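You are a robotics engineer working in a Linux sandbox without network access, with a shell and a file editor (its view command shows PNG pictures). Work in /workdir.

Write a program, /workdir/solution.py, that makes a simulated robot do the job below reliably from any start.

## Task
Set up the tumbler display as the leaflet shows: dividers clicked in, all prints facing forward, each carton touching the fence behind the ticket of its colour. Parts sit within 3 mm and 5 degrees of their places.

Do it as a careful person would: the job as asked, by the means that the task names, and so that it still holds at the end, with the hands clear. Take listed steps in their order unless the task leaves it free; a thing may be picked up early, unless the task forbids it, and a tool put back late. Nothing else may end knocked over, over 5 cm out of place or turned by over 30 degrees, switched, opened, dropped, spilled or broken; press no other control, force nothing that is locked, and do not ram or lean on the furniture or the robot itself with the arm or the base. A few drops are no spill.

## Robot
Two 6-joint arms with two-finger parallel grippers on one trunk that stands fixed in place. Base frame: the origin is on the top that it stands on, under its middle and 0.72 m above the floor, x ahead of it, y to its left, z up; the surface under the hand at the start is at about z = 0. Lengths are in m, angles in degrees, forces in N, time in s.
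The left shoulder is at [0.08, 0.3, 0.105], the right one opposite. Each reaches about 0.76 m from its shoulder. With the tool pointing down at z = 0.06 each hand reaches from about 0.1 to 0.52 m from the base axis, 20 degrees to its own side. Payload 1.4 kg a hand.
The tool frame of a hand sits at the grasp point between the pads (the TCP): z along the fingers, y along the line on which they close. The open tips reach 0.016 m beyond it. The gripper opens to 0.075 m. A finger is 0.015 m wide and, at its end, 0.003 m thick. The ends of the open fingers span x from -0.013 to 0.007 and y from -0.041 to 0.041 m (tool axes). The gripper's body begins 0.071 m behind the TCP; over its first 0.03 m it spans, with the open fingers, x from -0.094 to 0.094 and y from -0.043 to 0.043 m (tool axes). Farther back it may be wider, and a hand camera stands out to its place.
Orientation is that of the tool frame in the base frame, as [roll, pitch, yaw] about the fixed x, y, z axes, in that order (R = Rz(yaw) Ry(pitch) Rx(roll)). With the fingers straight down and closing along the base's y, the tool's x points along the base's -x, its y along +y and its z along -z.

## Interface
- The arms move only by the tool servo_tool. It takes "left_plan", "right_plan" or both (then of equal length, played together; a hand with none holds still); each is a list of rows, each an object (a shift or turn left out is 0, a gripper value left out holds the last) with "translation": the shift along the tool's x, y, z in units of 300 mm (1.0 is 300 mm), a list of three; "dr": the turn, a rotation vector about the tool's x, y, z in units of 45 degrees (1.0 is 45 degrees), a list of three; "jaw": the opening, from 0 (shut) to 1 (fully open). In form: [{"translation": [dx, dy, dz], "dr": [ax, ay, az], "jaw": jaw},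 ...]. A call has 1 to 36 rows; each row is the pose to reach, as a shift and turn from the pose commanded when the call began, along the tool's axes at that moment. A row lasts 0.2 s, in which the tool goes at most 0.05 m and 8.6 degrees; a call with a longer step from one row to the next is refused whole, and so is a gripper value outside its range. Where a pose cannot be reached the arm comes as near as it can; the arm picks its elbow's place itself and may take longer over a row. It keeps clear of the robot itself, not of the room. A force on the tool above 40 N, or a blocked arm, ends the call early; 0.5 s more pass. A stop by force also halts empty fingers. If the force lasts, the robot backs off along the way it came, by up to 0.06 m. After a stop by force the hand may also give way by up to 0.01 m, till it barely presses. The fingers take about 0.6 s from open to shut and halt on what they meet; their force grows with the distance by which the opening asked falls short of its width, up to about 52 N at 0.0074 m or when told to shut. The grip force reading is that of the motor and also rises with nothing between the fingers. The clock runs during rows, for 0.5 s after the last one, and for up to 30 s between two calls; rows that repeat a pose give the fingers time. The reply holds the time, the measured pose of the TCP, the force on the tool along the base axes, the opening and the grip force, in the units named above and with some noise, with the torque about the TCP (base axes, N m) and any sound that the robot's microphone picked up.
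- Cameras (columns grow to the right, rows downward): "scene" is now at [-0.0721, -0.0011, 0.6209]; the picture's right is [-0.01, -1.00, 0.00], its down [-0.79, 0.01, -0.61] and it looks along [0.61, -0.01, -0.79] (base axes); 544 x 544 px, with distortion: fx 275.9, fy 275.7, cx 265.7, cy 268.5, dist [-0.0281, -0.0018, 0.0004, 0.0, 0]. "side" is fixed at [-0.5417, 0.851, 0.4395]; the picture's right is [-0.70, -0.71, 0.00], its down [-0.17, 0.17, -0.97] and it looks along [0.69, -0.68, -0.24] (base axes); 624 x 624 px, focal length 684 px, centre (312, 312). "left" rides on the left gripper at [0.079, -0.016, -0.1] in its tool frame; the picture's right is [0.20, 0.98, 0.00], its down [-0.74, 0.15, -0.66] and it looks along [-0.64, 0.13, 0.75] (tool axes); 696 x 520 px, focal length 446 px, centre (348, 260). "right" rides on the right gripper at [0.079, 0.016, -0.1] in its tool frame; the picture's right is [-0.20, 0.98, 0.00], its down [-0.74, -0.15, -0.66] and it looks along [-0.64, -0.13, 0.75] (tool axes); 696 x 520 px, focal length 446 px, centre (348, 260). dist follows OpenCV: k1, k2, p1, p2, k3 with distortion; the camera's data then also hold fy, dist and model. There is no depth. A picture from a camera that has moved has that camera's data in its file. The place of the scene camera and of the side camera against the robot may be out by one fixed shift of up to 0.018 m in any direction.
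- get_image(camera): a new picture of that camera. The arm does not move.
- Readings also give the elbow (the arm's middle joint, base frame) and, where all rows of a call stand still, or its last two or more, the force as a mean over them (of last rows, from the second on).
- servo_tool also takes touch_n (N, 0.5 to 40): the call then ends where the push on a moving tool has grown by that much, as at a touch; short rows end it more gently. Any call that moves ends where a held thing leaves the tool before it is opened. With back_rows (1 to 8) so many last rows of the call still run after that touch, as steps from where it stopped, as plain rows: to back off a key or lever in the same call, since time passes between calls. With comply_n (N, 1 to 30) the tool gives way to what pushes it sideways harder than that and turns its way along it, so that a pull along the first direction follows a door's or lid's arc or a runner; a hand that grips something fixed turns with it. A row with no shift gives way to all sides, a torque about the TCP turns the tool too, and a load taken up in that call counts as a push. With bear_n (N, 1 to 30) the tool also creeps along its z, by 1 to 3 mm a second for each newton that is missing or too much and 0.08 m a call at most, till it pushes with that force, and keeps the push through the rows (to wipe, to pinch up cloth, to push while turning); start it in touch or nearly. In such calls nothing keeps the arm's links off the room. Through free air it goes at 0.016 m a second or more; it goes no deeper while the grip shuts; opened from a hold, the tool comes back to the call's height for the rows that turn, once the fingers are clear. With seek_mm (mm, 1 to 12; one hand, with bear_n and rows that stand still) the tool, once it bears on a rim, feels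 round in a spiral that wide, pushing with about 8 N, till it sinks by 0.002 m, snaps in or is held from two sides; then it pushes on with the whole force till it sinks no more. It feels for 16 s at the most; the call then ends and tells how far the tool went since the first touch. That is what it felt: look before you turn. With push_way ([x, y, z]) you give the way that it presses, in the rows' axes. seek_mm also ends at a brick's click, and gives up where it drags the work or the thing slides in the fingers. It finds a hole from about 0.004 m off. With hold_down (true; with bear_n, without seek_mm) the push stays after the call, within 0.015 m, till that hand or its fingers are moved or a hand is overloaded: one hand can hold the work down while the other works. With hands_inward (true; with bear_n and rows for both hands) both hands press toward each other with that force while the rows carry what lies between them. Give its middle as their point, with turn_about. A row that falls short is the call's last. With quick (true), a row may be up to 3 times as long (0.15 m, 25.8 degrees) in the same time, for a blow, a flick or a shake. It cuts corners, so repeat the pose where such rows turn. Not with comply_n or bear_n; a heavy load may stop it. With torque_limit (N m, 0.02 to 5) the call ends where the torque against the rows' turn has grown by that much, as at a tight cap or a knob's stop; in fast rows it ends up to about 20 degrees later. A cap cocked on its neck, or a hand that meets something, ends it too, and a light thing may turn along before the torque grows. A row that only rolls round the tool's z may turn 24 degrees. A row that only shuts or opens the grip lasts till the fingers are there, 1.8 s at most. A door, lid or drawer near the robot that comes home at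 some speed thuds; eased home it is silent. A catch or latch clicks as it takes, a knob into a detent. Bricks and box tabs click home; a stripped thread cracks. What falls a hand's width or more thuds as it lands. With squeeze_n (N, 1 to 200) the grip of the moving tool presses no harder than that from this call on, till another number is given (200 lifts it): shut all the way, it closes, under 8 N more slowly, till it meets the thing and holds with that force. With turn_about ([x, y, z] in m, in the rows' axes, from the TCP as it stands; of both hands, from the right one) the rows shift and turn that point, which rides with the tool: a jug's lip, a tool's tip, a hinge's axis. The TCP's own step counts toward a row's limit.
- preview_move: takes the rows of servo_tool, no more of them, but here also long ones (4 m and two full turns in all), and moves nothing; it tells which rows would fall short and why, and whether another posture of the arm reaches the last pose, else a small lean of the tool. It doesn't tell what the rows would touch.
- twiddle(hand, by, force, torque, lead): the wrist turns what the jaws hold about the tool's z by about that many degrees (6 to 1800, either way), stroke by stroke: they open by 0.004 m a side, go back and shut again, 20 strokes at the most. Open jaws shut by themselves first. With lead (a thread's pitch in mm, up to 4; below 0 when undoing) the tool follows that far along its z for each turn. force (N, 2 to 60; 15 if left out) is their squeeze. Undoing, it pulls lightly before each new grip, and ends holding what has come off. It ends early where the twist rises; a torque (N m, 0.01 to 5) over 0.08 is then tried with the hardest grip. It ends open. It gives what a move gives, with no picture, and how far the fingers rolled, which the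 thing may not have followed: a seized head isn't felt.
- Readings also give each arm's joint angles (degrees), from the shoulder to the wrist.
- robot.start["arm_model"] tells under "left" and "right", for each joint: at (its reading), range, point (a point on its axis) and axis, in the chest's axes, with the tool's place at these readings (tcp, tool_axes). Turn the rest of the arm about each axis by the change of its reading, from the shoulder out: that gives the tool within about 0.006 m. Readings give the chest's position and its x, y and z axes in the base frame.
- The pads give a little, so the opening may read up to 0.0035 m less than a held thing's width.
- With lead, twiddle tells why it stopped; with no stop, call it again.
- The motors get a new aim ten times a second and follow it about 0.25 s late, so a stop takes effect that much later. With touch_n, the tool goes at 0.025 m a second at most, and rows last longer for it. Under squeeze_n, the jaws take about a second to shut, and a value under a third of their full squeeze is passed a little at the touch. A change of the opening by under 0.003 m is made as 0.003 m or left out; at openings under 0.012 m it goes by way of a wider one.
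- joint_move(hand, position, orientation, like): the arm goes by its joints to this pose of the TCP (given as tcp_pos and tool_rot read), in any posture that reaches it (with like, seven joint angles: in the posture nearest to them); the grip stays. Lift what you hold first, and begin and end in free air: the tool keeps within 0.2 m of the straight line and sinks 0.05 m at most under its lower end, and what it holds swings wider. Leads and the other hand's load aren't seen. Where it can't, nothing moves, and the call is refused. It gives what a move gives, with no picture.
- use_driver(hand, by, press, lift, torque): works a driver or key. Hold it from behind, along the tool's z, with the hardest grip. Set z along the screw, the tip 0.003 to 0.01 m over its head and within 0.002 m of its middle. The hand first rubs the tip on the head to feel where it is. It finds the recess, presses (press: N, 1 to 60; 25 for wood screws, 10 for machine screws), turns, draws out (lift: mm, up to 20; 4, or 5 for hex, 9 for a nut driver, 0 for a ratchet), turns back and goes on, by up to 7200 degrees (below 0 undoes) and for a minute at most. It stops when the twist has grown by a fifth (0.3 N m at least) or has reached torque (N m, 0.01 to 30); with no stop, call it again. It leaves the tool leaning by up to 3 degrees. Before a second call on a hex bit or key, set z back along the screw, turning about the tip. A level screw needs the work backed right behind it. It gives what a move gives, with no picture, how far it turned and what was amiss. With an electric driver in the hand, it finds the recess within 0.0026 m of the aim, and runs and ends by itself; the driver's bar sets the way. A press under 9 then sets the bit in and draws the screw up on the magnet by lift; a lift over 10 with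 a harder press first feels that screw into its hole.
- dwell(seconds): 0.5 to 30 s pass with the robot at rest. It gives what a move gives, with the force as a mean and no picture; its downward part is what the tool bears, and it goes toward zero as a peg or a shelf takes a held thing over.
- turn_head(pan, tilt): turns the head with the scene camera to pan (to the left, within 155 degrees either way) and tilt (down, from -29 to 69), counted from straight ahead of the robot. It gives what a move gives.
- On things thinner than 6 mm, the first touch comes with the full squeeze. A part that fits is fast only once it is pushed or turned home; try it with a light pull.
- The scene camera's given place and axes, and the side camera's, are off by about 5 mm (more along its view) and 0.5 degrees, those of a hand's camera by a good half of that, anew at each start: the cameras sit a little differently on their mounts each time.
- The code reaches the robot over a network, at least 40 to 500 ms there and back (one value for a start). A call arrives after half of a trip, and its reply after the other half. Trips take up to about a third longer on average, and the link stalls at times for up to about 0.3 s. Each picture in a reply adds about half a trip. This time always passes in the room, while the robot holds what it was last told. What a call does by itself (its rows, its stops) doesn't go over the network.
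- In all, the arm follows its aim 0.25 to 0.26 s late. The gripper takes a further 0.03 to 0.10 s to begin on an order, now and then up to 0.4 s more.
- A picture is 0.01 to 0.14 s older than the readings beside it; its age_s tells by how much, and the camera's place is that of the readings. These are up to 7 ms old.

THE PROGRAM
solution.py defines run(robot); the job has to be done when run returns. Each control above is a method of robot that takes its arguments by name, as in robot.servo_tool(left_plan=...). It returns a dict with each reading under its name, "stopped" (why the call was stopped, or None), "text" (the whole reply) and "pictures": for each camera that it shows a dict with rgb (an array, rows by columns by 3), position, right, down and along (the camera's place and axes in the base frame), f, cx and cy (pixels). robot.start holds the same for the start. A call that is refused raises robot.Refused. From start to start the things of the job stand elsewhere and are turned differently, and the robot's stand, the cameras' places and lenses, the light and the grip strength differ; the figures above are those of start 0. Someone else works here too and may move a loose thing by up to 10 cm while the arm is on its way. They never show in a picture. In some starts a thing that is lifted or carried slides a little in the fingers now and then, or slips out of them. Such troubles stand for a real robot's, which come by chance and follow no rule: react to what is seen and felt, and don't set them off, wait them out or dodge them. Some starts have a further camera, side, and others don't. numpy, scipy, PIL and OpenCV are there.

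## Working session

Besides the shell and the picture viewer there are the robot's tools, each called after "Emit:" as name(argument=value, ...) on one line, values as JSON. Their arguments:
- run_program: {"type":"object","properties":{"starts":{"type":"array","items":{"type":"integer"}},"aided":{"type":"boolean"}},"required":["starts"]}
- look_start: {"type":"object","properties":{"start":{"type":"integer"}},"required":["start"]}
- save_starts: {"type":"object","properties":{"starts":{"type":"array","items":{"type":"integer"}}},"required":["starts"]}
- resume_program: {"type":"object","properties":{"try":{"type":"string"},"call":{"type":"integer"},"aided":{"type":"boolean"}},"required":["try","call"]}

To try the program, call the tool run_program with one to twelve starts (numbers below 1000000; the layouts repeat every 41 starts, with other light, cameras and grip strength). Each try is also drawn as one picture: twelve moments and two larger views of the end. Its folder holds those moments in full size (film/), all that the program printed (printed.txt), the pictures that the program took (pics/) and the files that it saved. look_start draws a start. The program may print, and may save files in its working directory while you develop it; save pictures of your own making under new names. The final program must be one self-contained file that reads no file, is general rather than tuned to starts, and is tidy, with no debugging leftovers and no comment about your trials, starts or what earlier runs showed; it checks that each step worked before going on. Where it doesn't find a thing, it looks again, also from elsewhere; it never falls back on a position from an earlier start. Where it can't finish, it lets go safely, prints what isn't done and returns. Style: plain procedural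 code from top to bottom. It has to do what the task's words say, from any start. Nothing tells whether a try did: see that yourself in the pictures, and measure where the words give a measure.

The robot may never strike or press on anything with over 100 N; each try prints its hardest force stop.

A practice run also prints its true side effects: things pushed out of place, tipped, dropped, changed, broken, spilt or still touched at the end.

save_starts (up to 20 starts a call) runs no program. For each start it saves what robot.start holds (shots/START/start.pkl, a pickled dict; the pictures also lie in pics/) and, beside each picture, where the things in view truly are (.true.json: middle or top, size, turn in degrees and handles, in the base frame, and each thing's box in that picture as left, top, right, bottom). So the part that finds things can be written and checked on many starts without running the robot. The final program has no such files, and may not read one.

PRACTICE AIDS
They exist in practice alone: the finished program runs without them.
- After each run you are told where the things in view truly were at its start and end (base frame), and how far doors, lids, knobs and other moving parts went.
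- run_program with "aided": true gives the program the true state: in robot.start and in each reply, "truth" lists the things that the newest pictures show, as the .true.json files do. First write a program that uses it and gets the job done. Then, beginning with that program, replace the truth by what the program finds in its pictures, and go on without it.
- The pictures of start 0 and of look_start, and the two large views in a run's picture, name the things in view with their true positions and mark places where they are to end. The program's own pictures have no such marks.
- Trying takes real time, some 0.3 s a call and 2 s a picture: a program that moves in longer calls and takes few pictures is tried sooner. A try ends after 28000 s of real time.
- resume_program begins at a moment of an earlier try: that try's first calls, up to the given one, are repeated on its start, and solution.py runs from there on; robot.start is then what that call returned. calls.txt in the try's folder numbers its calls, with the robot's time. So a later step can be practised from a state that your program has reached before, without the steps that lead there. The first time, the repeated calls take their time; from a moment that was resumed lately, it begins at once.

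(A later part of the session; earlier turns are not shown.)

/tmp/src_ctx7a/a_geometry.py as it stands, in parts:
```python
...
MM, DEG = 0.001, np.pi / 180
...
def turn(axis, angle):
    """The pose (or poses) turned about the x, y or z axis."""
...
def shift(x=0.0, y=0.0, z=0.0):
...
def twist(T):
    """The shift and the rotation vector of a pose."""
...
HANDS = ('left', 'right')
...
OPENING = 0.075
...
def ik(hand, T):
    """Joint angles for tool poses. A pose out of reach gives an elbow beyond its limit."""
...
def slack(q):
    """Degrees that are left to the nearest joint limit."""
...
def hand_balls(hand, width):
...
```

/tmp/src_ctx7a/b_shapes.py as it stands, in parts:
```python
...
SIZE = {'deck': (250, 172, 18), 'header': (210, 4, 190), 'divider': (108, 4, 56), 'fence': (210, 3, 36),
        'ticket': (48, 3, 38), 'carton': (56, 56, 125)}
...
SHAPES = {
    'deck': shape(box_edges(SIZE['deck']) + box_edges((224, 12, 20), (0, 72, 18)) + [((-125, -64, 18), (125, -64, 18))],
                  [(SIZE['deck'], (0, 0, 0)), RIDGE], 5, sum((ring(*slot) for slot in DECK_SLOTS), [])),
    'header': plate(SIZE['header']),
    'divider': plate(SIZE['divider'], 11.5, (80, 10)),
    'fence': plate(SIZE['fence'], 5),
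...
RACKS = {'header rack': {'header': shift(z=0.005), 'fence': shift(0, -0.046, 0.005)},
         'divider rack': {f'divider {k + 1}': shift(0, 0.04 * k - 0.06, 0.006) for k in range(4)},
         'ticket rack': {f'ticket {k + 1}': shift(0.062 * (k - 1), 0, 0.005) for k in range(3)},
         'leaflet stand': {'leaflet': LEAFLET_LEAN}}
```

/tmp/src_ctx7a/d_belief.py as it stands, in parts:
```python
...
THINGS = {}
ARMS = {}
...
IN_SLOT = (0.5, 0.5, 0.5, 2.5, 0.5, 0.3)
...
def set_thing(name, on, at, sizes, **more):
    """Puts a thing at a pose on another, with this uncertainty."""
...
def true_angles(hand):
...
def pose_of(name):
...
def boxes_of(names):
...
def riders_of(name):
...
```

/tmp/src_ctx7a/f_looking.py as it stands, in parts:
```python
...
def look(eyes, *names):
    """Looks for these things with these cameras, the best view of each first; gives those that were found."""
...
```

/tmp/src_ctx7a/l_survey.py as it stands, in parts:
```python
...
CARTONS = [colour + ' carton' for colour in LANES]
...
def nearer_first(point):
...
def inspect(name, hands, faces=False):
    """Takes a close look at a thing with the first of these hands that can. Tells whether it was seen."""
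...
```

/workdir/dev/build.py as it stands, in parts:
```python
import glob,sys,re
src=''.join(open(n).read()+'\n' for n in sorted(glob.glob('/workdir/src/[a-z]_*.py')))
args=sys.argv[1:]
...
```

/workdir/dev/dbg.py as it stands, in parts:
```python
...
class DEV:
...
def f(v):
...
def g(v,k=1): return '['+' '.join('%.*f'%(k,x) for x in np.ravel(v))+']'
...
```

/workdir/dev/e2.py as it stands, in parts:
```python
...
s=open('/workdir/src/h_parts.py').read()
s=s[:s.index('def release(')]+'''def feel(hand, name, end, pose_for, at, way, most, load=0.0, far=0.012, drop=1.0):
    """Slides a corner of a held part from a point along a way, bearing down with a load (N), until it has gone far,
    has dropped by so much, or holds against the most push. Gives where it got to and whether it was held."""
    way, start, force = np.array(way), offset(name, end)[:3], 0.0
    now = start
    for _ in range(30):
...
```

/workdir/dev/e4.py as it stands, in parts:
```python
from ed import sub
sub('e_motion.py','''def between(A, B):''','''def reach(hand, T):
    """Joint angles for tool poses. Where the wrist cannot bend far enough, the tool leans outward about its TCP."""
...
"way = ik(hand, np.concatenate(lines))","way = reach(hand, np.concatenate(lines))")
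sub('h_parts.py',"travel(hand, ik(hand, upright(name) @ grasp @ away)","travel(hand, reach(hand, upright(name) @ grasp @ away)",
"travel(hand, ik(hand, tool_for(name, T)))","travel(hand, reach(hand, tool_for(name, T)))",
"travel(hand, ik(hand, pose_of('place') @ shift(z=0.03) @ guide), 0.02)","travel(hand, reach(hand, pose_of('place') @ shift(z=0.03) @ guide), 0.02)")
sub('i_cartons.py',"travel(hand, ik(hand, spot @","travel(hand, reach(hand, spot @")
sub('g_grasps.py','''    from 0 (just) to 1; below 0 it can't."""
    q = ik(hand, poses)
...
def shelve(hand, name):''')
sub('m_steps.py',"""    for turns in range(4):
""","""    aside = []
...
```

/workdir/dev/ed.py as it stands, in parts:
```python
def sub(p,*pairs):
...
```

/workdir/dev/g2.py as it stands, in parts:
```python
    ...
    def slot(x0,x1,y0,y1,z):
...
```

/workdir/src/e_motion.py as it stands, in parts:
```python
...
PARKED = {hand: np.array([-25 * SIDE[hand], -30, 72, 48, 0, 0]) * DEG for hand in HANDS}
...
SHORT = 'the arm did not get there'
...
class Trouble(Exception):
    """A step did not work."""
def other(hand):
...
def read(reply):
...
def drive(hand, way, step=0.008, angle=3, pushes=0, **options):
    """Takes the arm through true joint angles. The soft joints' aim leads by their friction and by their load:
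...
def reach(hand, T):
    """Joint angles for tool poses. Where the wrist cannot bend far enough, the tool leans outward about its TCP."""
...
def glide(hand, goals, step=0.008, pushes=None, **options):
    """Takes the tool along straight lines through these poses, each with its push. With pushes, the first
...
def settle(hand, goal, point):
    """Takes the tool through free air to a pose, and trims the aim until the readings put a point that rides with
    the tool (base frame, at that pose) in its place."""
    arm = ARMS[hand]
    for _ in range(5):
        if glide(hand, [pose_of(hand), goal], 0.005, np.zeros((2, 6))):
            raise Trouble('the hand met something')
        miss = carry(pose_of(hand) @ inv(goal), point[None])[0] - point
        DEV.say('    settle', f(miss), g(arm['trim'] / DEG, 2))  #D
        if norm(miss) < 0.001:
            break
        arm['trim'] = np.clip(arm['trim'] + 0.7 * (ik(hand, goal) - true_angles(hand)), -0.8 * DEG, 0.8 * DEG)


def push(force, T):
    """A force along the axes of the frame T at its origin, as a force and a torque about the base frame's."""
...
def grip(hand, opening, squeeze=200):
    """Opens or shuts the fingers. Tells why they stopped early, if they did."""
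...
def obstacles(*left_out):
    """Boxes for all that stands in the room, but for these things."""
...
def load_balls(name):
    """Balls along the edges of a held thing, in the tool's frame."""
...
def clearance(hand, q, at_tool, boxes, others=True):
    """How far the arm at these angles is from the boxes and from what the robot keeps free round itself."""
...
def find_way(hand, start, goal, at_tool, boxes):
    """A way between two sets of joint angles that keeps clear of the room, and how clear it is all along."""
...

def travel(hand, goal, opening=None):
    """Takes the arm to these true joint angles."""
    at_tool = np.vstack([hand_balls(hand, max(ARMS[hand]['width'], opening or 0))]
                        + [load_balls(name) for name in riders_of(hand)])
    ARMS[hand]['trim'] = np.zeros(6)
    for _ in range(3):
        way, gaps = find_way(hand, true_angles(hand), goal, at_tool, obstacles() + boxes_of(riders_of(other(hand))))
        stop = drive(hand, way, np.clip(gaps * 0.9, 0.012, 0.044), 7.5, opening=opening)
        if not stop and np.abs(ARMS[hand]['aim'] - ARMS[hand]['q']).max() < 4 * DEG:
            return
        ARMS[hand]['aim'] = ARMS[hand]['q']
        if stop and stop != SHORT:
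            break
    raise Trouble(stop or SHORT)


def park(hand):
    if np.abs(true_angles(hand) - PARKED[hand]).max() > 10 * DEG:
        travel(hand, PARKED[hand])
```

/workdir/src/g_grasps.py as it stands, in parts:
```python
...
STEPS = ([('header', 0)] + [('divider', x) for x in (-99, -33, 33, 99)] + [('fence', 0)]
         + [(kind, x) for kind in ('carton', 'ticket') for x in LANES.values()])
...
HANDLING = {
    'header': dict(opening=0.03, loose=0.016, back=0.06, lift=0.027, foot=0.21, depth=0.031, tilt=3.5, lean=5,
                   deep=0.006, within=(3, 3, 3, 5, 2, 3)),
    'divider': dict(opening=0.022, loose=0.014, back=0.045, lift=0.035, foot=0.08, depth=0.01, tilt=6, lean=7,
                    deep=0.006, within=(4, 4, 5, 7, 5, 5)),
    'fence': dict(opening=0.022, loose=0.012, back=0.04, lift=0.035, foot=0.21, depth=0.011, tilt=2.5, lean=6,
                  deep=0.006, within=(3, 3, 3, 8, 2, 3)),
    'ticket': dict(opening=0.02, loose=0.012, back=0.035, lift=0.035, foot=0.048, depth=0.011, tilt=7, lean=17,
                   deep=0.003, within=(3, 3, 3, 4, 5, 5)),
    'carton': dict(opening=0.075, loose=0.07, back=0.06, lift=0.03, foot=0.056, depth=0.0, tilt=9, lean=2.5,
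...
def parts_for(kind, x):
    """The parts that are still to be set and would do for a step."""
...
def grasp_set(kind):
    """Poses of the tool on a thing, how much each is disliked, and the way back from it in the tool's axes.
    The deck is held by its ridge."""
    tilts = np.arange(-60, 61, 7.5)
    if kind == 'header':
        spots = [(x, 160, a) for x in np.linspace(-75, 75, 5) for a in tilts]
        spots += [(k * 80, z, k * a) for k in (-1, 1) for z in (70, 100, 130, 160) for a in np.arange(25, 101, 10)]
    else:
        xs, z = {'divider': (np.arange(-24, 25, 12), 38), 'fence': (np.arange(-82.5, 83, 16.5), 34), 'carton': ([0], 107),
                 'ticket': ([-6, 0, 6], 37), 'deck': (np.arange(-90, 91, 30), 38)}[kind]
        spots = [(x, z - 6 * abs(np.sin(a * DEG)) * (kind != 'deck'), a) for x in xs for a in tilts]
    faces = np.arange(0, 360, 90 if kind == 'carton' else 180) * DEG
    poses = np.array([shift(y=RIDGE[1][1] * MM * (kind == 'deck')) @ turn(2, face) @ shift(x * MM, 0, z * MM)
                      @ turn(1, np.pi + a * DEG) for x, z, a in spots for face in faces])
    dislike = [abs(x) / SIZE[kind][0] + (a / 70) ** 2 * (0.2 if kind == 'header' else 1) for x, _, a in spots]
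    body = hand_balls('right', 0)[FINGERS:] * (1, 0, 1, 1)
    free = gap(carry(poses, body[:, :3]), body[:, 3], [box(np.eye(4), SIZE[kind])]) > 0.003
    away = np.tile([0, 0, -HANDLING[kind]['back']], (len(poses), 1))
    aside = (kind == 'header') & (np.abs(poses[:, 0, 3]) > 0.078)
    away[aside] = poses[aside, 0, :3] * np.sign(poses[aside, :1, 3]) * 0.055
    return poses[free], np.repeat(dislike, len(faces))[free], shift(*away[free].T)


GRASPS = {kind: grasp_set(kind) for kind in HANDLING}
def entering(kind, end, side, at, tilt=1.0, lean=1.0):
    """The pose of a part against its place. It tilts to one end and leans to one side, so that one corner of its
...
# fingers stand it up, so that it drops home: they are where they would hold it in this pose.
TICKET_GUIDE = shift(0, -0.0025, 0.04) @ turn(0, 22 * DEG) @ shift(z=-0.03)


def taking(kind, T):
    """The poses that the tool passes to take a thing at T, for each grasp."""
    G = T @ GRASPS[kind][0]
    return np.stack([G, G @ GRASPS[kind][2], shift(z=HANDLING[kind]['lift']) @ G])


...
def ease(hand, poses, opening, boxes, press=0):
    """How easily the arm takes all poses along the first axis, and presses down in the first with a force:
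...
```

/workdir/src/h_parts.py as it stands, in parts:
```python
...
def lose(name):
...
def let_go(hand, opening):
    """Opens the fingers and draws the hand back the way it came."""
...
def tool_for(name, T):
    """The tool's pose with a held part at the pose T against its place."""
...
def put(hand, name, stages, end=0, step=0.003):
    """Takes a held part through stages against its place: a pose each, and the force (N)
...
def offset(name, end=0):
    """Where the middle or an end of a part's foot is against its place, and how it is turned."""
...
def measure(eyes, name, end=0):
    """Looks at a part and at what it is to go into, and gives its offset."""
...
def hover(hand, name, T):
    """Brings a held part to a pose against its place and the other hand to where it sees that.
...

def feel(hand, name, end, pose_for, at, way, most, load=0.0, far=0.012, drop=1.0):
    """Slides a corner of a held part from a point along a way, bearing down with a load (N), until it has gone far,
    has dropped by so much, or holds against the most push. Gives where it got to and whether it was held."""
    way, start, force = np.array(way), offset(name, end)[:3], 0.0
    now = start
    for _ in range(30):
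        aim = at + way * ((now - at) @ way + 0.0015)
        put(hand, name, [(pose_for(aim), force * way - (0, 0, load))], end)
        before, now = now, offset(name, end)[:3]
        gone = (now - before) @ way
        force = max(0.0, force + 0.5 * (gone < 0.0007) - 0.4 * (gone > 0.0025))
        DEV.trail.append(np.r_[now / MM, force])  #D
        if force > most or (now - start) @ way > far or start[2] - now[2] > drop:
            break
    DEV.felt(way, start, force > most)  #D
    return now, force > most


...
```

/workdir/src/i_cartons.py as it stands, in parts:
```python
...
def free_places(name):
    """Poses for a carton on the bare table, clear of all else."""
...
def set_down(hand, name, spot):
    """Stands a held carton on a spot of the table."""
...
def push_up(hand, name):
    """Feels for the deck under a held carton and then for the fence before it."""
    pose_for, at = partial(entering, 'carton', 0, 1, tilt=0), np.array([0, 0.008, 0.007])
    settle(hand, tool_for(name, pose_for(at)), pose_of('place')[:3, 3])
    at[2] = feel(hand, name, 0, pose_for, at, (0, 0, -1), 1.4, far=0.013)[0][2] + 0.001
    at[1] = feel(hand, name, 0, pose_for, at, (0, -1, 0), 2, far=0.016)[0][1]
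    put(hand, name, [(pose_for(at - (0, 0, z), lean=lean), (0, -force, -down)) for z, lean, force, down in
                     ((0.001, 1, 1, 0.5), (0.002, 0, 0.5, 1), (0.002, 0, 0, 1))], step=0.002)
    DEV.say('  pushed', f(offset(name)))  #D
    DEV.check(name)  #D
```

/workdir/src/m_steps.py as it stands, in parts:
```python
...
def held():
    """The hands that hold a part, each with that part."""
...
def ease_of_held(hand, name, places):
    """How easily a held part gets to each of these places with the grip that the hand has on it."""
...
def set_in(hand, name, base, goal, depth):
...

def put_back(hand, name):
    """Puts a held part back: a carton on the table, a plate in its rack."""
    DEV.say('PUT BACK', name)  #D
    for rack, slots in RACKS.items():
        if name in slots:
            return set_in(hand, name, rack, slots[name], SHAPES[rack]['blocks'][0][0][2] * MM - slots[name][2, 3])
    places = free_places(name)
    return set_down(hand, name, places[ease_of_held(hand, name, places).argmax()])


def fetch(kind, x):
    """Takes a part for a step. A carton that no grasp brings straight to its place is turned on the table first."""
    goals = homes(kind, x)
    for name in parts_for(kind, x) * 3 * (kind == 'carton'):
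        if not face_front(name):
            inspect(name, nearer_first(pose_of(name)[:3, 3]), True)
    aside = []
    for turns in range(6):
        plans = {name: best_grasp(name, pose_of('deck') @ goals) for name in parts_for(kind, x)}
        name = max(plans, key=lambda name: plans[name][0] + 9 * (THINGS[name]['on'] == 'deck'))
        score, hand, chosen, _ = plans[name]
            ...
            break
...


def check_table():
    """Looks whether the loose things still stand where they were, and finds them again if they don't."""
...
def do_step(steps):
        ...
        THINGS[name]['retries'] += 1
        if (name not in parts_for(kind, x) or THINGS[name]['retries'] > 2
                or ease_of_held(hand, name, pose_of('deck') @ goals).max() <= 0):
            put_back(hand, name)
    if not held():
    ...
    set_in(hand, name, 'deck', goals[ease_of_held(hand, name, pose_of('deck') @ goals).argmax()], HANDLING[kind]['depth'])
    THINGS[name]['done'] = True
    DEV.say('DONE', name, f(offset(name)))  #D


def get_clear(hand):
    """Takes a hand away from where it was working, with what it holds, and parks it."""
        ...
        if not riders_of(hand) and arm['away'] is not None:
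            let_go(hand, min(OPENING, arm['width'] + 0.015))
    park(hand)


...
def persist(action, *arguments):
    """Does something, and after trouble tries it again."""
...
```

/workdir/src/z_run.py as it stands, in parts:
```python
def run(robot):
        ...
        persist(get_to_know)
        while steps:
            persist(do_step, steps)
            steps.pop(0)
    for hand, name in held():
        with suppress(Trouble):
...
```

```bash
cd /workdir; L=runs/027_start205/out.txt; sed -n '428,462p;533,545p' $L | cut -c1-170 | grep -v 'scene .* carton\|leaflet stand'; L=runs/027_start208/out.txt; sed -n '1822,1856p' $L | cut -c1-150
```

```text
  feel [1 0 0] from [-0.9 -5.7 23.4] to [11.3 -2.0 23.4] free 12
    trail -1.3,24.3/0.5 -1.0,23.5/1.0 -0.3,23.5/1.5 0.2,23.3/2.0 1.0,23.2/2.0 1.8,23.3/2.0 2.4,23.5/2.5 5.3,23.5/2.1 5.5,23.5/2.6 9.1,23.1/2.2 10.2,23.4/2.2 11.3,23.4/2.2
  felt [9.4 -1.5 -6.3] top [-3.6 3.1 -0.6] False
RAISE 3 the header does not find its slot @ run persist do_step set_in insert find_slot call 478
Trouble: the header does not find its slot
    travel left 0 gap [46 95 115 93 52] [45.6] [25 -30 72 48 0 0]
    travel right 0 gap [12 28 68 86 52] [11.7] [-25 -30 72 48 0 0]
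    v173 scene deck ok 0.84/781 z=0.1 [0.0 -0.0 0.0 | 0.0 0.0 0.0]
    v174 scene deck ok 0.84/781 z=0.1 [0.0 -0.0 0.0 | 0.0 0.0 0.0]
PUT BACK header
  ways [-8.2 -8.2 -8.2 -8.2] 1 -1
    travel right 1 gap [53 127 126 120 -12] [-11.6] [46 56 14 65 -30 -33]
  stopped: None ['right hand out of reach, approached as far as the arm can: row 20 (row 20: the arm is stretched; short by 0.011 m and 1.0 degrees)']
    travel right 3 gap [44 30 15 2 -12] [-11.6] [46 56 14 65 -30 -33]
    watch left ('header', 'header rack') 200 [3.21 3.29 3.37]
    travel left 0 gap [51 105 109 93 95] [51.3] [39 -17 109 79 42 80]
    v175 left  header rack ok 0.83/266 z=1.6 [2.6 -3.6 -7.8 | -1.8 -0.2 -0.3]
    v176 scene header rack ok 0.68/330 z=0.1 [-0.0 -0.0 -0.0 | -0.0 -0.0 0.0]
    v177 right header rack MISS 0.98/9 z=0.4 [-2.9 -5.1 -1.6 | 0.3 -0.5 0.3]
    v178 left  header ok 0.95/166 z=1.5 [-0.7 6.8 2.9 | 0.6 4.0 -0.3]
    v179 scene header ok 0.86/266 z=0.7 [0.3 0.4 -0.3 | 0.0 0.0 -0.0]
    v180 right header ok 0.97/70 z=2.0 [-7.1 -0.6 -0.3 | -0.0 0.6 -0.1]
  offset [34.5 -21.6 13.0 | 7.3 8.8 0.2] sd [0.4 0.6 0.5 | 0.2 0.2 0.2] [array([-0.5, -2.5,  3.8])]
  TRUE header in deck [-261.7 -114.6 126.0] believed [-262.2 -116.5 127.0] tilt 11 yaw 54 [0.017, 0.236]
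RAISE 4 a pose is out of reach @ do_step put_back set_in insert find_slot glide call 489
Trouble: a pose is out of reach
    travel left 0 gap [109 106 121 104 52] [51.9] [25 -30 72 48 0 0]
    travel right 0 gap [57 74 67 59 52] [51.9] [-25 -30 72 48 0 0]
    travel right 0 gap [60 61 58 55 52] [51.9] [-25 -30 72 48 0 0]
RAISE 10 the arm did not get there @ run persist recover get_clear park travel call 519
Trouble: the arm did not get there
RAISE 11 a pose is out of reach @ run run persist recover get_clear glide call 519
    travel right 0 gap [53 52 52 52 52] [51.9] [-25 -30 72 48 0 0]
  stopped: stopped in row 5 (right hand): the arm was blocked; the commanded pose is now the measured one []
RAISE 12 stopped in row 5 (right hand): the arm was blocked; the commanded pose is now the measured one @ run persist recover get_clear park travel call 520
Trouble: stopped in row 5 (right hand): the arm was blocked; the commanded pose is now the measured one
RAISE 13 stopped in row 5 (right hand): the arm was blocked; the commanded pose is now the measured one @ _run_module_as_main _run_code <module> run run persist call 520
PUT BACK header
  ways [-8.2 -8.2 -8.2 -8.2] 1 -1
    travel right 1 gap [58 83 117 124 -13] [-12.8] [46 56 14 66 -29 -33]
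    settle [-1.5 0.4 -0.3] [-0.04 -0.07 0.30 -0.80 -0.80 0.32]
    settle [-1.9 0.2 -0.3] [-0.07 0.01 0.29 -0.80 -0.80 0.31]
    v602 right ticket rack ok 0.67/106 z=1.2 [-0.7 0.1 1.2 | -0.2 0.1 -0.1]
    v602 right ticket 3 ok 0.92/33 z=1.5 [-0.1 0.2 1.3 | 5.5 0.2 0.0]
  lean [5.5]
  TRUE ticket 3 in deck [-41.8 -414.2 24.0] believed [-47.4 -414.1 25.2] tilt 7 yaw -83 [0.005, 0.043]
    settle [-3.0 0.0 -1.2] [0.04 0.03 0.31 -0.80 -0.80 0.29]
    settle [-2.5 0.1 -1.0] [0.19 -0.01 0.29 -0.80 -0.80 0.53]
    settle [-2.7 0.1 -1.2] [0.23 0.08 0.21 -0.80 -0.80 0.49]
    settle [-2.6 -0.0 -1.2] [0.20 0.13 0.16 -0.80 -0.80 0.47]
    settle [-2.7 -0.0 -1.2] [0.15 0.15 0.15 -0.80 -0.80 0.50]
    v603 right ticket rack ok 0.63/106 z=1.5 [1.1 0.0 0.7 | -0.1 -0.2 0.0]
    v603 right ticket 3 ok 0.94/36 z=1.4 [-0.5 0.5 -0.0 | 3.0 -0.2 -0.1]
  lean [3.0]
  TRUE ticket 3 in deck [-41.8 -414.2 24.0] believed [-46.4 -413.5 24.0] tilt 5 yaw -83 [0.005, 0.043]
    settle [-3.7 1.0 -2.1] [0.14 0.15 0.14 -0.80 -0.80 0.42]
    settle [-3.1 0.8 -1.9] [0.28 0.20 -0.08 -0.80 -0.80 0.55]
  stopped: stopped in row 2 (right hand): the held thing left the tool; the commanded pose is now the measured one []
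RAISE 8 the hand met something @ persist do_step put_back set_in insert_ticket settle call 2151
Trouble: the hand met something
    travel right 0 gap [14 83 121 121 52] [13.5] [-25 -30 72 48 0 0]
    v604 scene deck ok 0.54/417 z=0.0 [0.0 0.0 -0.0 | 0.0 -0.0 0.0]
    v604 scene leaflet stand ok 0.93/458 z=0.1 [-0.0 -0.0 -0.0 | 0.0 -0.0 -0.0]
    v605 scene deck ok 0.53/417 z=0.0 [0.0 -0.0 -0.0 | 0.0 -0.0 -0.0]
    v605 scene leaflet stand ok 0.93/458 z=0.1 [-0.0 -0.0 -0.0 | 0.0 -0.0 -0.0]
  deck ease [0.87 0.87] 1.0
PLAN ticket 3 0 0.9227717054976055 right [0.0 0.0 36.2 | 0.0 172.5 0.0]
    travel right 0 gap [46 120 122 97 18] [18.2] [-64 -10 124 59 3 25]
    v606 right ticket rack ok 0.65/159 z=0.7 [-1.2 -1.9 0.3 | 0.1 -0.3 -0.2]
    v606 right ticket 3 ok 0.81/71 z=2.4 [1.3 0.3 0.1 | 4.4 0.3 -0.1]
    v607 right ticket rack ok 0.83/151 z=0.3 [-0.1 0.2 0.1 | -0.0 -0.0 0.0]
    v607 right ticket 3 ok 0.86/71 z=0.6 [0.1 0.1 -0.5 | 0.3 0.2 0.0]
  gripped 0.0022 [-0.1 6.0 -0.2 | 7.3 0.0 -1.1]
    v608 right ticket 3 ok 0.91/48 z=0.6 [0.3 0.2 -0.8 | 0.2 -0.2 -0.0]
  ways [11.9 11.7] -1 -1
```

```bash
cd /workdir; for r in 027_start208 027_start220; do echo == $r; grep -n '^DONE\|MOVED.*fence\|MOVED.*ticket\|TRUE fence.*25.0\]\|pushed\|  lean\|feel \[0 -1 0\] from \[.* 8\..*\] to' runs/$r/out.txt | grep -v 'divider\|header' | cut -c1-140 | head -48; done
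```

```text
== 027_start208
976:  TRUE fence in deck [-0.7 -51.5 25.0] believed [-0.4 -51.2 22.3] tilt 5 yaw 0 [0.007, 0.043]
977:DONE fence [-0.4 0.2 -2.6 | -2.0 0.2 0.0]
1040:  pushed [-1.0 -10.5 3.2 | 0.5 0.1 -0.1]
1049:DONE yellow carton [-0.6 1.9 0.4 | 0.1 -0.1 0.6]
1097:  feel [0 -1 0] from [-0.8 8.8 -0.0] to [-0.2 -5.5 2.7] held 9
1099:  pushed [-0.9 -3.1 -0.7 | 0.5 0.1 -0.3]
1109:DONE pink carton [-1.9 -0.6 0.0 | -0.2 0.1 -0.3]
1156:  feel [0 -1 0] from [-0.4 8.6 -1.5] to [0.0 -7.8 0.6] free 10
1158:  pushed [-0.5 -6.0 -2.4 | 0.3 0.2 -0.0]
1169:DONE blue carton [-1.5 0.2 -0.7 | 0.1 -0.2 0.4]
1428:  lean [0.6]
1441:DONE ticket 2 [1.4 -0.2 1.3 | 3.6 0.4 0.1]
1785:  lean [0.2]
1806:  lean [0.8]
1826:  lean [5.5]
1835:  lean [3.0]
1941:  lean [4.3]
1944:  MOVED ('pink price ticket', 0) [0.3 -76.5 5.0] -> [0.2 -75.5 1.0] v 634
1947:  lean [0.4]
1953:  MOVED ('pink price ticket', 0) [0.2 -75.5 1.0] -> [0.3 -76.5 5.0] v 635
1972:  lean [2.4]
1990:  MOVED ('pink price ticket', 0) [0.3 -76.5 5.0] -> [0.2 -75.5 0.0] v 640
1993:  lean [-0.1]
2005:DONE ticket 3 [1.3 -0.2 1.9 | 1.0 0.5 0.1]
2091:  feel [0 -1 0] from [-5.2 4.6 8.1] to [-5.4 -3.8 6.6] held 12
2101:  lean [3.0]
2104:  MOVED ('blue price ticket', 2) [65.7 -75.6 4.0] -> [65.7 -75.6 1.0] v 671
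2107:  lean [0.1]
2113:  MOVED ('blue price ticket', 2) [65.7 -75.6 1.0] -> [65.8 -76.5 5.0] v 672
2131:  lean [4.0]
2134:  MOVED ('blue price ticket', 2) [65.8 -76.5 5.0] -> [65.7 -75.6 2.0] v 675
2137:  lean [1.0]
2150:DONE ticket 1 [-0.3 -0.0 1.7 | 1.4 0.2 -0.0]
== 027_start220
391:  TRUE fence in deck [0.9 -51.0 25.0] believed [0.7 -50.6 24.9] tilt 5 yaw -180 [0.007, 0.043]
392:DONE fence [-0.7 0.3 -0.1 | 5.2 0.0 -0.1]
454:  pushed [-1.3 -2.7 -0.0 | 0.5 -0.1 0.1]
463:DONE yellow carton [-2.8 -0.5 -0.5 | 0.2 0.0 0.1]
518:  feel [0 -1 0] from [0.3 8.7 0.9] to [-1.1 -5.9 2.1] held 11
520:  pushed [-0.9 -4.0 0.3 | 0.3 0.1 0.2]
530:DONE pink carton [-2.4 -0.4 -0.6 | 0.1 0.1 0.1]
587:  feel [0 -1 0] from [1.8 8.5 -1.1] to [0.9 -7.6 -0.0] free 11
589:  pushed [1.1 -5.3 -1.5 | 0.4 -0.2 0.2]
600:DONE blue carton [-2.0 0.5 -1.0 | 0.0 0.0 0.4]
686:  lean [-1.4]
700:DONE ticket 2 [-0.3 -0.0 0.8 | -0.6 0.0 0.0]
760:  lean [0.9]
774:DONE ticket 3 [-1.0 0.1 0.4 | 1.0 -0.2 -0.0]
855:  lean [0.4]
861:  MOVED ('blue price ticket', 2) [67.3 -73.8 0.0] -> [67.3 -75.8 5.0] v 247
878:  lean [-3.4]
881:  MOVED ('blue price ticket', 2) [67.3 -75.8 5.0] -> [67.3 -74.8 0.0] v 250
884:  lean [0.4]
889:  MOVED ('blue price ticket', 2) [67.3 -74.8 0.0] -> [67.3 -73.8 5.0] v 251
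899:DONE ticket 1 [-0.3 -0.1 2.6 | -1.7 -0.3 -0.1]
```

```bash
cd /workdir; cat src/l_survey.py
```

```text
# ---------------------------------------------------------------- looking round

CARTONS = [colour + ' carton' for colour in LANES]
# What stands on the table, with its height.
STANDING = {'header rack': 0.2, 'leaflet stand': 0.27, 'deck': 0.04, 'divider rack': 0.07,
            **dict.fromkeys(CARTONS, 0.13), 'ticket rack': 0.05}


def begin(robot):
    """Sets up what is known of the robot itself."""
    WORLD['robot'] = robot
    for hand in HANDS:
        ARMS[hand] = dict(bias=np.zeros(6), slot=new_slot(), lead=np.zeros(6), trim=np.zeros(6), heard='', away=None,
                          K=make_view(robot.start['pictures'][hand])['K'])
        WORLD['errors'][ARMS[hand]['slot'], ARMS[hand]['slot']] = np.diag(JOINT_ERRORS ** 2)
        set_thing(hand + ' camera', hand, camera_mount(hand), (3, 3, 3, 0.3, 0.3, 0.3))
        set_thing(hand + ' fingers', hand, np.eye(4), [0] * 6, shape=finger_shape(hand, OPENING))
    set_thing('mast', None, np.eye(4), (9, 9, 9, 0, 0, 0))
    set_thing('head', 'mast', make_view(robot.start['pictures']['scene'])['T'], [0] * 6)
    set_thing('scene camera', 'head', np.eye(4), (3, 3, 5, 0.5, 0.5, 0.5))
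    read(robot.start)
    for arm in ARMS.values():
        arm['aim'] = arm['seen'] = arm['q']


def way_up(hand):
    """A way to the parking place that needs no knowledge of the room: the fingertips rise straight up first."""
    start = pose_of(hand)
    heights, tilts = np.meshgrid(np.linspace(0, 0.24 - start[2, 3], 30), np.arange(60) * DEG, indexing='ij')
    q = ik(hand, shift(z=heights) @ start @ turn(1, -tilts))
    way = q[np.arange(30), (np.minimum(slack(q), 3) - tilts).argmax(1)]
    way = np.vstack([true_angles(hand), way[slack(way) > 0]])
    return np.vstack([way, np.linspace(way[-1], PARKED[hand], 60)[1:]])


def calibrate(hand):
    """Finds where a hand's camera sits from how it sees the fingers."""
    view = take_view(hand)
    locate({**view, 'free': view['bare']}, hand + ' fingers')


def missing():
    return [name for name in STANDING if name not in THINGS or THINGS[name].get('lost') and THINGS[name]['on'] is None]


def find(view, name):
    """Looks for a thing anywhere on the table, or round where it was; a rack comes with its parts."""
    known, kind = name in THINGS, 'carton' if name in CARTONS else name
    T = search(view, name, pose_of(name)[:2, 3], 0.25) if known else search(view, name)
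    DEV.say('  find', name, g([x[0] for x in DEV.found[:3]], 2), T is not None and f(T))  #D
    if T is None:
        return
    set_thing(name, None, T, (50, 50, 0.1, 0.02, 0.02, 10), kind=kind, shape=SHAPES[kind])
    if name in CARTONS:
        THINGS[name].update(colour=name.split()[0], votes=np.zeros(4))
    for part, at in {} if known else RACKS.get(name, {}).items():
        set_thing(part, name, at, IN_SLOT, kind=part.split()[0], shape=SHAPES[part.split()[0]])
        if 'ticket' in part:
            THINGS[part].update(votes=np.zeros(4), paints=np.zeros(3))
    THINGS[name]['lost'] = not locate(view, name, False)
    for part in [name] + riders_of(name):
        if 'votes' in THINGS[part]:
            read_print(view, part)


def nearer_first(point):
    return sorted(HANDS, key=lambda hand: norm(point[:2] - BASE[hand][:2]))


def survey():
    """Finds what is missing: with the head, which turns if need be, and where that can't see, with a free hand."""
    robot, (pan, tilt) = WORLD['robot'], WORLD['robot'].start['head pan, tilt']
    for swing in (0, 30, -30):
        if missing():
            if swing:
                robot.turn_head(pan=pan + swing, tilt=tilt)
            view = take_view('scene')
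            for name in missing():
                find(view, name)
            if swing:
                robot.turn_head(pan=pan, tilt=tilt)
    table, view = spots(range(75, 600, 25), range(-650, 651, 25), [20]), None
    table = table[np.min([norm(table - BASE[hand], axis=1) for hand in HANDS], 0) < 0.55]
    table = table[gap(table[:, None], 0, obstacles(*missing())[1:]) > 0]
    need = np.where(gap(table[:, None], 0, boxes_of(set(missing()) & set(THINGS))) < 0.1, 8.0, 1.0)
    for _ in range(12):
        if set(missing()) <= {'leaflet stand'}:
            break
        need[visible(view or take_view('scene'), table)] *= 0.25
        around = norm(table[:, None] - table, axis=2) < 0.08
        k = (around @ need).argmax()
        need[around[k]] *= 0.4
        set_thing('spot', None, shift(*table[k, :2]), [0] * 6, shape=SHAPES['spot'])
        WORLD['unknown'] = [box(shift(0.65), (1000, 2000, max(STANDING[name] for name in missing()) / MM))]
        for hand in nearer_first(table[k]):
            if not riders_of(hand) and watch(hand, 'spot'):
                view = take_view(hand)
                for name in sorted(set(STANDING) & set(THINGS), key=lambda name: name in missing()):
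                    if THINGS[name]['on'] is None and locate(view, name):
                        THINGS[name]['lost'] = False
                for name in missing():
                    find(view, name)
                park(hand)
                break
        WORLD['unknown'] = []
    if 'leaflet stand' in THINGS:
        THINGS['leaflet stand']['lost'] = False
    for name in set(missing()) - {'leaflet stand'}:
        raise Trouble(f'the {name} is nowhere to be seen')


def inspect(name, hands, faces=False):
    """Takes a close look at a thing with the first of these hands that can. Tells whether it was seen."""
    for hand in hands:
        if not riders_of(hand):
            park(other(hand))
            base = THINGS[name]['on']
            if watch(hand, name, *[base] * bool(base), faces=faces):
                parts = [part for part in riders_of(base or name) if 'votes' in THINGS[part] and part != name]
                return name in look([hand], *[base] * bool(base), name, *parts)
    return False


def get_to_know():
    """Looks closely at all things of the job, for their exact places, their colours and their fronts."""
    survey()
    for hand in HANDS:
        inspect('deck', [hand])
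    for name in ('divider rack', 'header rack', 'ticket rack'):
        hands = nearer_first(pose_of(name)[:3, 3])
        if not inspect(name, hands, name == 'ticket rack'):
            inspect(name, hands[::-1])
    tickets = list(RACKS['ticket rack'])
    for name in tickets * 2:
        if not face_front(name) or THINGS[name]['paints'].max() < 0.5:
            inspect(name, nearer_first(pose_of(name)[:3, 3]), True)
    for name, colour in zip(tickets, linear_sum_assignment([-THINGS[name]['paints'] for name in tickets])[1]):
        THINGS[name]['colour'] = list(LANES)[colour]
        DEV.say('  ticket', name, THINGS[name]['colour'], g(THINGS[name]['paints']), g(THINGS[name]['votes'], 2))  #D
```

```bash
cd /workdir/dev; cat > e5.py <<'E'
from ed import sub
import re
def cut(file,a,b,new):
    p='/workdir/src/'+file; s=open(p).read(); i=s.index(a); j=s.index(b,i) if b else len(s)
    open(p,'w').write(s[:i]+new+s[j:])
cut('e_motion.py','def travel(',None,'''def travel(hand, goal, opening=None):
    """Takes the arm to these true joint angles. The fingers shut to an opening before it, or open to it after."""
    arm = ARMS[hand]
    if opening is not None and opening < arm['width'] - 0.002:
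        grip(hand, opening)
    at_tool = np.vstack([hand_balls(hand, arm['width'])] + [load_balls(name) for name in riders_of(hand)])
    arm['trim'] = np.zeros(6)
    for attempt in range(3):
        way, gaps = find_way(hand, true_angles(hand), goal, at_tool, obstacles() + boxes_of(riders_of(other(hand))))
        stop = drive(hand, way, np.clip(gaps * 0.9, 0.012, 0.044), 7.5)
        if not stop and np.abs(arm['aim'] - arm['q']).max() < 4 * DEG:
            break
        arm['aim'] = arm['q']
        if attempt == 2 or stop not in (None, SHORT):
            raise Trouble(stop or SHORT)
    if opening is not None and opening > arm['width'] + 0.002:
        grip(hand, opening)


def parked(hand):
    return np.abs(true_angles(hand) - PARKED[hand]).max() < 10 * DEG


def park(hand):
    if not parked(hand):
        travel(hand, PARKED[hand])
''')
sub('e_motion.py',"""        if glide(hand, [pose_of(hand), goal], 0.005, np.zeros((2, 6))):
            raise""","""        stop = glide(hand, [pose_of(hand), goal], 0.005, np.zeros((2, 6)))
        if stop and 'left the tool' not in stop:
            raise""")
cut('h_parts.py','def feel(',None,'''def feel(hand, name, end, pose_for, at, way, most, load=0.0, far=0.012, peck=0.0):
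    """Slides a corner of a held part from a point along a way, bearing down with a load (N), until it has gone far
    or holds against the most push. Gives where it got to, and whether it was held. With a peck (N) the corner is
    pressed down wherever it catches, and counts as held only if it then sinks."""
    way, force = np.array(way), 0.0
    if peck:
        put(hand, name, [(pose_for(at), (0, 0, -peck))], end)
    start = now = offset(name, end)[:3]
    for _ in range(30):
        here = at + way * ((now - at) @ way)
        put(hand, name, [(pose_for(here + 0.0015 * way), force * way - (0, 0, load))], end)
        before, now = now, offset(name, end)[:3]
        gone = (now - before) @ way
        DEV.trail.append(np.r_[now / MM, force])  #D
        if peck and (now[2] < max(start[2], before[2] - 0.0006) or force > 1.2):
            here = at + way * ((now - at) @ way - 0.0005 * force)
            put(hand, name, [(pose_for(here), -0.4 * way - (0, 0, peck))], end)
            DEV.trail.append(np.r_[offset(name, end)[:3] / MM, -peck])  #D
            if offset(name, end)[2] < start[2] - 0.0017:
                DEV.felt(way, start, True)  #D
                return offset(name, end)[:3], True
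        force = max(0.0, force + 0.5 * (gone < 0.0007) - 0.4 * (gone > 0.0025))
        if force > most or (now - start) @ way > far:
            break
    DEV.felt(way, start, force > most and not peck)  #D
    return now, force > most and not peck


def bearable(name, end):
    """The pushes (N) along a held plate and down that a corner of its foot takes without its turning in the fingers."""
    x, _, z = inv(THINGS[name]['at'])[:3, 3]
    return np.clip(0.22 / z, 1.4, 2.4), np.clip(0.25 / abs(end * HANDLING[THINGS[name]['kind']]['foot'] / 2 - x), 2, 3.5)


def find_slot(hand, name):
    """Lowers one corner of a held plate beside its slot, and feels for the slot and then for its end.
    The place is moved to where it was felt. Gives that end and the side that the plate leans to."""
    kind, goal, rim = THINGS[name]['kind'], THINGS['place']['at'], THINGS['place']['depth']
    ways = [(end, side) for end in (-1, 1) for side in (-1, 1) if kind != 'ticket' or side < 0]
    q = ik(hand, np.array([[tool_for(name, entering(kind, *way, (0, 0, z))) for way in ways] for z in (rim + 0.02, rim - 0.005)]))
    room = np.minimum(clearance(hand, q, hand_balls(hand, 0.004), obstacles()) / MM, slack(q)).min(0)
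    liking = [2 * bearable(name, end)[1] + 2 * end * goal[1, 0] - 3 * side * goal[1, 1] * (kind == 'fence') for end, side in ways]
    end, side = ways[(np.minimum(room, 12) + liking - 20 * (room < 0)).argmax()]
    DEV.say('  ways', g(room), end, side, g(bearable(name, end)))  #D
    pose_for, inset = partial(entering, kind, end, side), 0.005 - 0.002 * (end * goal[1, 0] < -0.5)
    along, down = bearable(name, end)
    eyes = hover(hand, name, pose_for((-end * inset, -side * 0.003, rim + 0.03)))
    for back in (0.003, 0.0045, 0.002, 0.006):
        measure(eyes, name, end)
        at = np.array([-end * inset, -side * back, rim + 0.007])
        glide(hand, [tool_for(name, pose_for(at + (0, 0, z))) for z in (0.006, 0.003)], 0.005)
        measure(eyes, name, end)
        settle(hand, tool_for(name, pose_for(at)), (pose_of('place') @ shift(end * HANDLING[kind]['foot'] / 2))[:3, 3] + (0, 0, at[2]))
        top, rests = feel(hand, name, end, pose_for, at, (0, 0, -1), 1.4, far=0.014)
        at[2] = top[2] - 0.001
        now, sunk = feel(hand, name, end, pose_for, at, (0, side, 0), 3.4, 1.3, back + 0.005, down) if rests else (top, False)
        if sunk and abs(now[1]) < 0.0045:
            at[1:] = now[1], top[2] - HANDLING[kind]['deep']
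            now, stops = feel(hand, name, end, pose_for, at, (end, 0, 0), along, 0.8, inset + 0.007)
            put(hand, name, [(pose_for((now[0], *at[1:])), (0, 0, -1.5))], end)
            now = offset(name, end)[:3]
            DEV.say('  felt', f(now - (0, 0, rim)), 'top', f(top - (0, 0, rim)), stops)  #D
            if stops and now[2] < top[2] - 0.0012:
                THINGS['place']['at'] = goal @ shift(end * max(end * now[0] - 0.0008, -0.0025), now[1], top[2] - rim)
                return end, side
        glide(hand, [shift(z=rim + 0.014 - offset(name, end)[2]) @ pose_of(hand)], 0.005)
    raise Trouble(f'the {name} does not find its slot')


def check_seat(name):
    """Takes a close look at a part that was set in. Tells whether it sits right, and which hand looked."""
    kind, thing = THINGS[name]['kind'], THINGS[name]
    set_thing('place', thing['on'], thing['home'], [0] * 6)
    for hand in sorted(nearer_first(pose_of('place')[:3, 3]), key=parked):
        set_thing(name, thing['on'], thing['home'], (3, 4, 0.5, 0.5, 0.5, 3) if kind == 'carton' else (1, 0.7, 3, 3.5, 1.5, 0.4))
        if inspect(name, [hand], kind != 'carton'):
            DEV.say('  seat', name, f(offset(name)))  #D
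            DEV.check(name)  #D
            return (np.abs(offset(name)) <= np.array(HANDLING[kind]['within']) * np.repeat([MM, DEG], 3)).all(), hand
    lose(name)


def release(hand, name):
    """Lets a part go in its place and checks that it sits there."""
    set_thing(name, THINGS['place']['on'], THINGS[name]['home'], IN_SLOT)
    let_go(hand, HANDLING[THINGS[name]['kind']]['loose'])
    if not check_seat(name)[0]:
        raise Trouble(f'the {name} does not sit right')


def insert(hand, name):
    """Sets a held plate into its slot and presses it home; a divider must click."""
    kind, rim = THINGS[name]['kind'], THINGS['place']['depth']
    ARMS[hand]['heard'] = ''
    end, side = find_slot(hand, name)
    force = (end * 0.8 * bearable(name, end)[0], 0, -1.5)
    put(hand, name, [(entering(kind, end, side, (end * 0.001, 0, rim - deep), tilt, lean), force)
                     for deep, tilt, lean in ((0.006, 1, 1), (0.006, 1, 0), (0.008, 0, 0))] + [(np.eye(4), (0, 0, -2))], end)
    DEV.say('  level', f(offset(name)))  #D
    if max(offset(name, end)[2] for end in (-1, 1)) > rim - 0.001:
        raise Trouble(f'the {name} sticks on the rim of its slot')
    clicks, before = kind == 'divider' and THINGS['place']['on'] == 'deck', 2
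    for force in (12, 18, 24, 30, 35) if clicks else (4, 7, 11):
        put(hand, name, [(np.eye(4), (0, 0, -before)), (np.eye(4), (0, 0, -force))])
        DEV.say('  press', force, f(offset(name)), ARMS[hand]['force'], [x for x in ARMS[hand]['heard'].splitlines() if 'heard' in x])  #D
        before, home = force, 'snap' in ARMS[hand]['heard'] if clicks else offset(name)[2] < 0.001
        if home:
            break
    put(hand, name, [(np.eye(4), (0, 0, -force)) for force in (before, 1, 0)], step=0.006)
    if not home and (clicks or offset(name)[2] > rim / 2):
        raise Trouble(f'the {name} does not go home')
    release(hand, name)


def lean_of(hand, name):
    """How far a seated plate leans forward in the play of its slot, as a hand's camera sees it."""
    thing = THINGS[name]
    set_thing(name, thing['on'], thing['home'], (0.7, 0.4, 0.5, 4, 0.3, 0.3))
    lean = twist(inv(thing['home']) @ thing['at'])[3] if name in look([hand], thing['on'], name) else 0
    DEV.say('  lean', g(lean / DEG))  #D
    DEV.check(name)  #D
    return lean


def stand_up(hand, name, guide):
    """Nudges a plate until it stands upright in its slot, with the tool at about this pose against its place:
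    a ticket between the opened fingers, the fence with the shut ones from the front."""
    ticket = THINGS[name]['kind'] == 'ticket'
    ARMS[hand]['away'] = inv(guide) @ shift(0, 0 if ticket else -0.012, 0.03) @ guide
    if ticket:
        glide(hand, [pose_of('place') @ shift(y=y) @ guide for y in (0.002, -0.002, 0.001, 0)], 0.002, opening=0.011)
        grip(hand, 0.007)
    for _ in range(4 if ticket else 6):
        settle(hand, pose_of('place') @ guide, (pose_of('place') @ guide)[:3, 3])
        lean = lean_of(hand, name)
        if (abs(lean) if ticket else lean) < 2.5 * DEG:
            break
        guide = shift(y=np.clip(lean * 0.03, -0.002, 0.002)) @ guide
    let_go(hand, 0.018 * ticket)


def straighten(name):
    """Looks at a ticket or the fence and nudges it for as long as it leans in the play of its slot.
    Tells whether it sits there."""
    kind = THINGS[name]['kind']
    guides, dislike, opening = NUDGES[kind]
    for more in (True, True, True, False):
        seated, eye = check_seat(name)
        if seated and abs(lean_of(eye, name)) < 3.3 * DEG:
            break
        tools = pose_of('place') @ guides
        eases = np.array([ease(hand, np.stack([tools, shift(z=0.03) @ tools]), opening, obstacles(name)) for hand in HANDS])
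        if not more or eases.max() <= 0:
            print(f'The {name} may lean in its slot.')
            break
        k, chosen = np.unravel_index(np.where(eases > 0, eases - 0.5 * dislike, -9).argmax(), eases.shape)
        hand, guide = HANDS[k], guides[chosen]
        DEV.say('NUDGE', name, hand, f(guide), eases.max())  #D
        park(other(hand))
        travel(hand, reach(hand, pose_of('place') @ shift(z=0.03) @ guide), opening)
        ARMS[hand]['away'] = inv(guide) @ shift(z=0.03) @ guide
        for z in (0.016, 0):
            look([hand], THINGS[name]['on'], name)
            settle(hand, pose_of('place') @ shift(z=z) @ guide, pose_of('place')[:3, 3] + (0, 0, 0.03 + z))
        stand_up(hand, name, guide)
    return seated


def insert_ticket(hand, name):
    """Puts a ticket's foot into its slot, then stands it up with the opened fingers, so that it drops home."""
    rim = THINGS['place']['depth']
    end, side = find_slot(hand, name)
    put(hand, name, [(entering('ticket', end, side, (end * 0.001, 0, rim - 0.004), tilt), (end * 1.5, 0, -1.5)) for tilt in (1, 0, 0)], end)
    DEV.say('  level', f(offset(name)))  #D
    if max(offset(name, end)[2] for end in (-1, 1)) > rim - 0.0008:
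        raise Trouble(f'the {name} sticks on the rim of its slot')
    put(hand, name, [(inv(pose_of('place')) @ pose_of(name), (0, 0, 0))])
    guide = TICKET_GUIDE @ inv(THINGS[name]['at'])
    set_thing(name, THINGS['place']['on'], THINGS[name]['home'], IN_SLOT)
    grip(hand, 0.008)
    stand_up(hand, name, guide)
    if not straighten(name):
        raise Trouble(f'the {name} does not sit right')
''')
sub('g_grasps.py',"""foot=0.21, depth=0.031, tilt=3.5, lean=5,
                   deep=0.006, within=(3, 3, 3, 5, 2, 3)),""","""foot=0.21, depth=0.031, tilt=4.5, lean=5,
                   deep=0.006, within=(3, 3, 8, 5, 2, 3)),""",
"""tilt=2.5, lean=6,
                  deep=0.006, within=(3, 3, 3, 8, 2, 3)),""","""tilt=5, lean=5,
                  deep=0.006, within=(3, 3, 4, 9, 2, 3)),""",
"within=(3, 3, 3, 4, 5, 5)","within=(3, 3, 4, 9, 5, 5)",
"""    dislike = [abs(x) / SIZE[kind][0] + (a / 70) ** 2""","""    best = {'header': 35, 'fence': 45}.get(kind, 0)
    dislike = [abs(abs(x) - best) / SIZE[kind][0] + (a / 70) ** 2""",
"""TICKET_GUIDE = shift(0, -0.0025, 0.04) @ turn(0, 22 * DEG) @ shift(z=-0.03)
""","""TICKET_GUIDE = shift(0, -0.0025, 0.04) @ turn(0, 22 * DEG) @ shift(z=-0.03)
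# The poses of the tool from which it nudges a plate upright, how much each is disliked, and the opening to come with.
FENCE_SPOTS = [(x, a, face) for x in np.linspace(-0.099, 0.099, 13) for a in (-0.5, -0.25, 0, 0.25, 0.5) for face in (0, np.pi)]
NUDGES = {'ticket': (TICKET_GUIDE @ GRASPS['ticket'][0], GRASPS['ticket'][1], 0.02),
          'fence': (np.array([shift(x, -0.009, 0.028) @ turn(0, 33 * DEG) @ turn(2, face) @ shift(z=0.007 * abs(a))
                              @ turn(1, np.pi + a) @ shift(z=-0.016) for x, a, face in FENCE_SPOTS]),
                    np.array([3 * abs(x) + a * a for x, a, _ in FENCE_SPOTS]), 0)}
""")
sub('i_cartons.py',"far=0.016)[0][1]","far=0.016)[0][1]")
cut('m_steps.py','def put_back(','def fetch(','''def in_rack(name):
    """The rack of a plate, its place there and the depth of that slot."""
    rack = next(rack for rack, slots in RACKS.items() if name in slots)
    return rack, RACKS[rack][name], SHAPES[rack]['blocks'][0][0][2] * MM - RACKS[rack][name][2, 3]


def fits_back(hand, name):
    """Tells whether a held part can go back where it came from."""
    return name in CARTONS or ease_of_held(hand, name, pose_of(in_rack(name)[0]) @ in_rack(name)[1][None])[0] > 0


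def put_back(hand, name):
    """Puts a held part back: a plate in its rack if the hand gets there, else on the table."""
    DEV.say('PUT BACK', name)  #D
    if name not in CARTONS and fits_back(hand, name):
        set_in(hand, name, *in_rack(name))
    else:
        places = free_places(name)
        set_down(hand, name, places[ease_of_held(hand, name, places).argmax()])


''')
sub('m_steps.py',"""        if (name not in parts_for(kind, x) or THINGS[name]['retries'] > 2
                or ease_of_held(hand, name, pose_of('deck') @ goals).max() <= 0):
            put_back""","""        awkward = THINGS[name]['retries'] > 2 or ease_of_held(hand, name, pose_of('deck') @ goals).max() <= 0
        if name not in parts_for(kind, x) or awkward and fits_back(hand, name):
            put_back""",
"""    THINGS[name]['done'] = True
    DEV.say('DONE', name, f(offset(name)))  #D
""",'''    THINGS[name].update(done=steps[0], home=goals[0])
    DEV.say('DONE', name, f(offset(name)))  #D


def review():
    """Looks over the cartons, the fence and the tickets that are in, and stands upright what leans.
    Gives the steps that have to be done again."""
    check_table()
    for kind in ('carton', 'fence', 'ticket'):
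        names = [name for name, thing in THINGS.items() if thing['kind'] == kind and thing.get('done')]
        wrong = [name for name in names if not (check_seat(name)[0] if kind == 'carton' else straighten(name))]
        DEV.say('REVIEW', kind, wrong)  #D
        if wrong:
            return [THINGS[name].pop('done') for name in wrong]
    return []
''',"""            let_go(hand, min(OPENING, arm['width'] + 0.015))
    park(hand)""","""            let_go(hand, min(OPENING, arm['width'] + 0.015))
    with suppress(Trouble):
        park(hand)""")
sub('z_run.py',"""        while steps:
            persist(do_step, steps)
            steps.pop(0)
""","""        for _ in range(2 * len(STEPS)):
            persist(do_step, steps)
            if steps.pop(0)[0] == 'carton' and steps[:1] == STEPS[-3:-2] or not steps:
                steps[:0] = persist(review)
            if not steps:
                break
""","""    for hand in HANDS:
        with suppress(Trouble):
            get_clear(hand)
""","""    for hand in HANDS:
        get_clear(hand)
""")
E
python3 e5.py; python3 build.py; python3 names.py | grep -v 'shadows\|unused . \|unused .* in ' | cut -c1-200; cat t2.py | head -30
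```

```text
unused globals {'setup_truth', 'restore', '_', 'time', 'grasp_set', 'os'}
long lines [148, 578, 579, 612, 820, 937, 941, 976, 1030, 1150, 1301, 1353, 1355, 1366, 1369, 1388, 1418, 1486, 1611, 1612, 1655, 1741, 2105, 2108, 2115, 2128, 2133, 2144, 2170, 2174, 2175, 2176, 2186
exec(open('load.py').read())
import json
def alltruth(s):
    T={}
    for k in (s,s+41):
      for fn in glob.glob(f'../shots/{k}/pics/*.true.json'):
        for x in json.load(open(fn))['things']: T.setdefault((x['name'],tuple(x['centre'])),x)
    return list(T.values())
def fake(s):
    THINGS.clear(); WORLD['errors']=np.zeros((0,0))
    class R: start=pickle.load(open(f'../shots/{s}/start.pkl','rb')); Refused=Exception
    R.start['truth']=alltruth(s); setup_truth(R)
if __name__=='__main__':
  print({k:len(v[0]) for k,v in GRASPS.items()})
  for s in range(41):
    fake(s); out=[]; t=time.time()
    for kind,x in [('header',0)]+[('divider',x) for x in (-99,-33,33,99)]+[('fence',0)]:
        goals=[home(kind,x)@turn(2,a) for a in ((0,) if kind=='header' else (0,np.pi))]
        c=[(best_grasp(n,[pose_of('deck')@T for T in goals]),n) for n,t in THINGS.items() if t['kind']==kind and t['on']!='deck']
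        (sc,h,G,k),n=max(c,key=lambda c:c[0][0]); out.append('%s%.1f'%(h[0],sc) if h else '--')
        set_thing(n,'deck',goals[0],IN_SLOT)
    if '--' not in out: print(s,f(pose_of('deck')),out)
```

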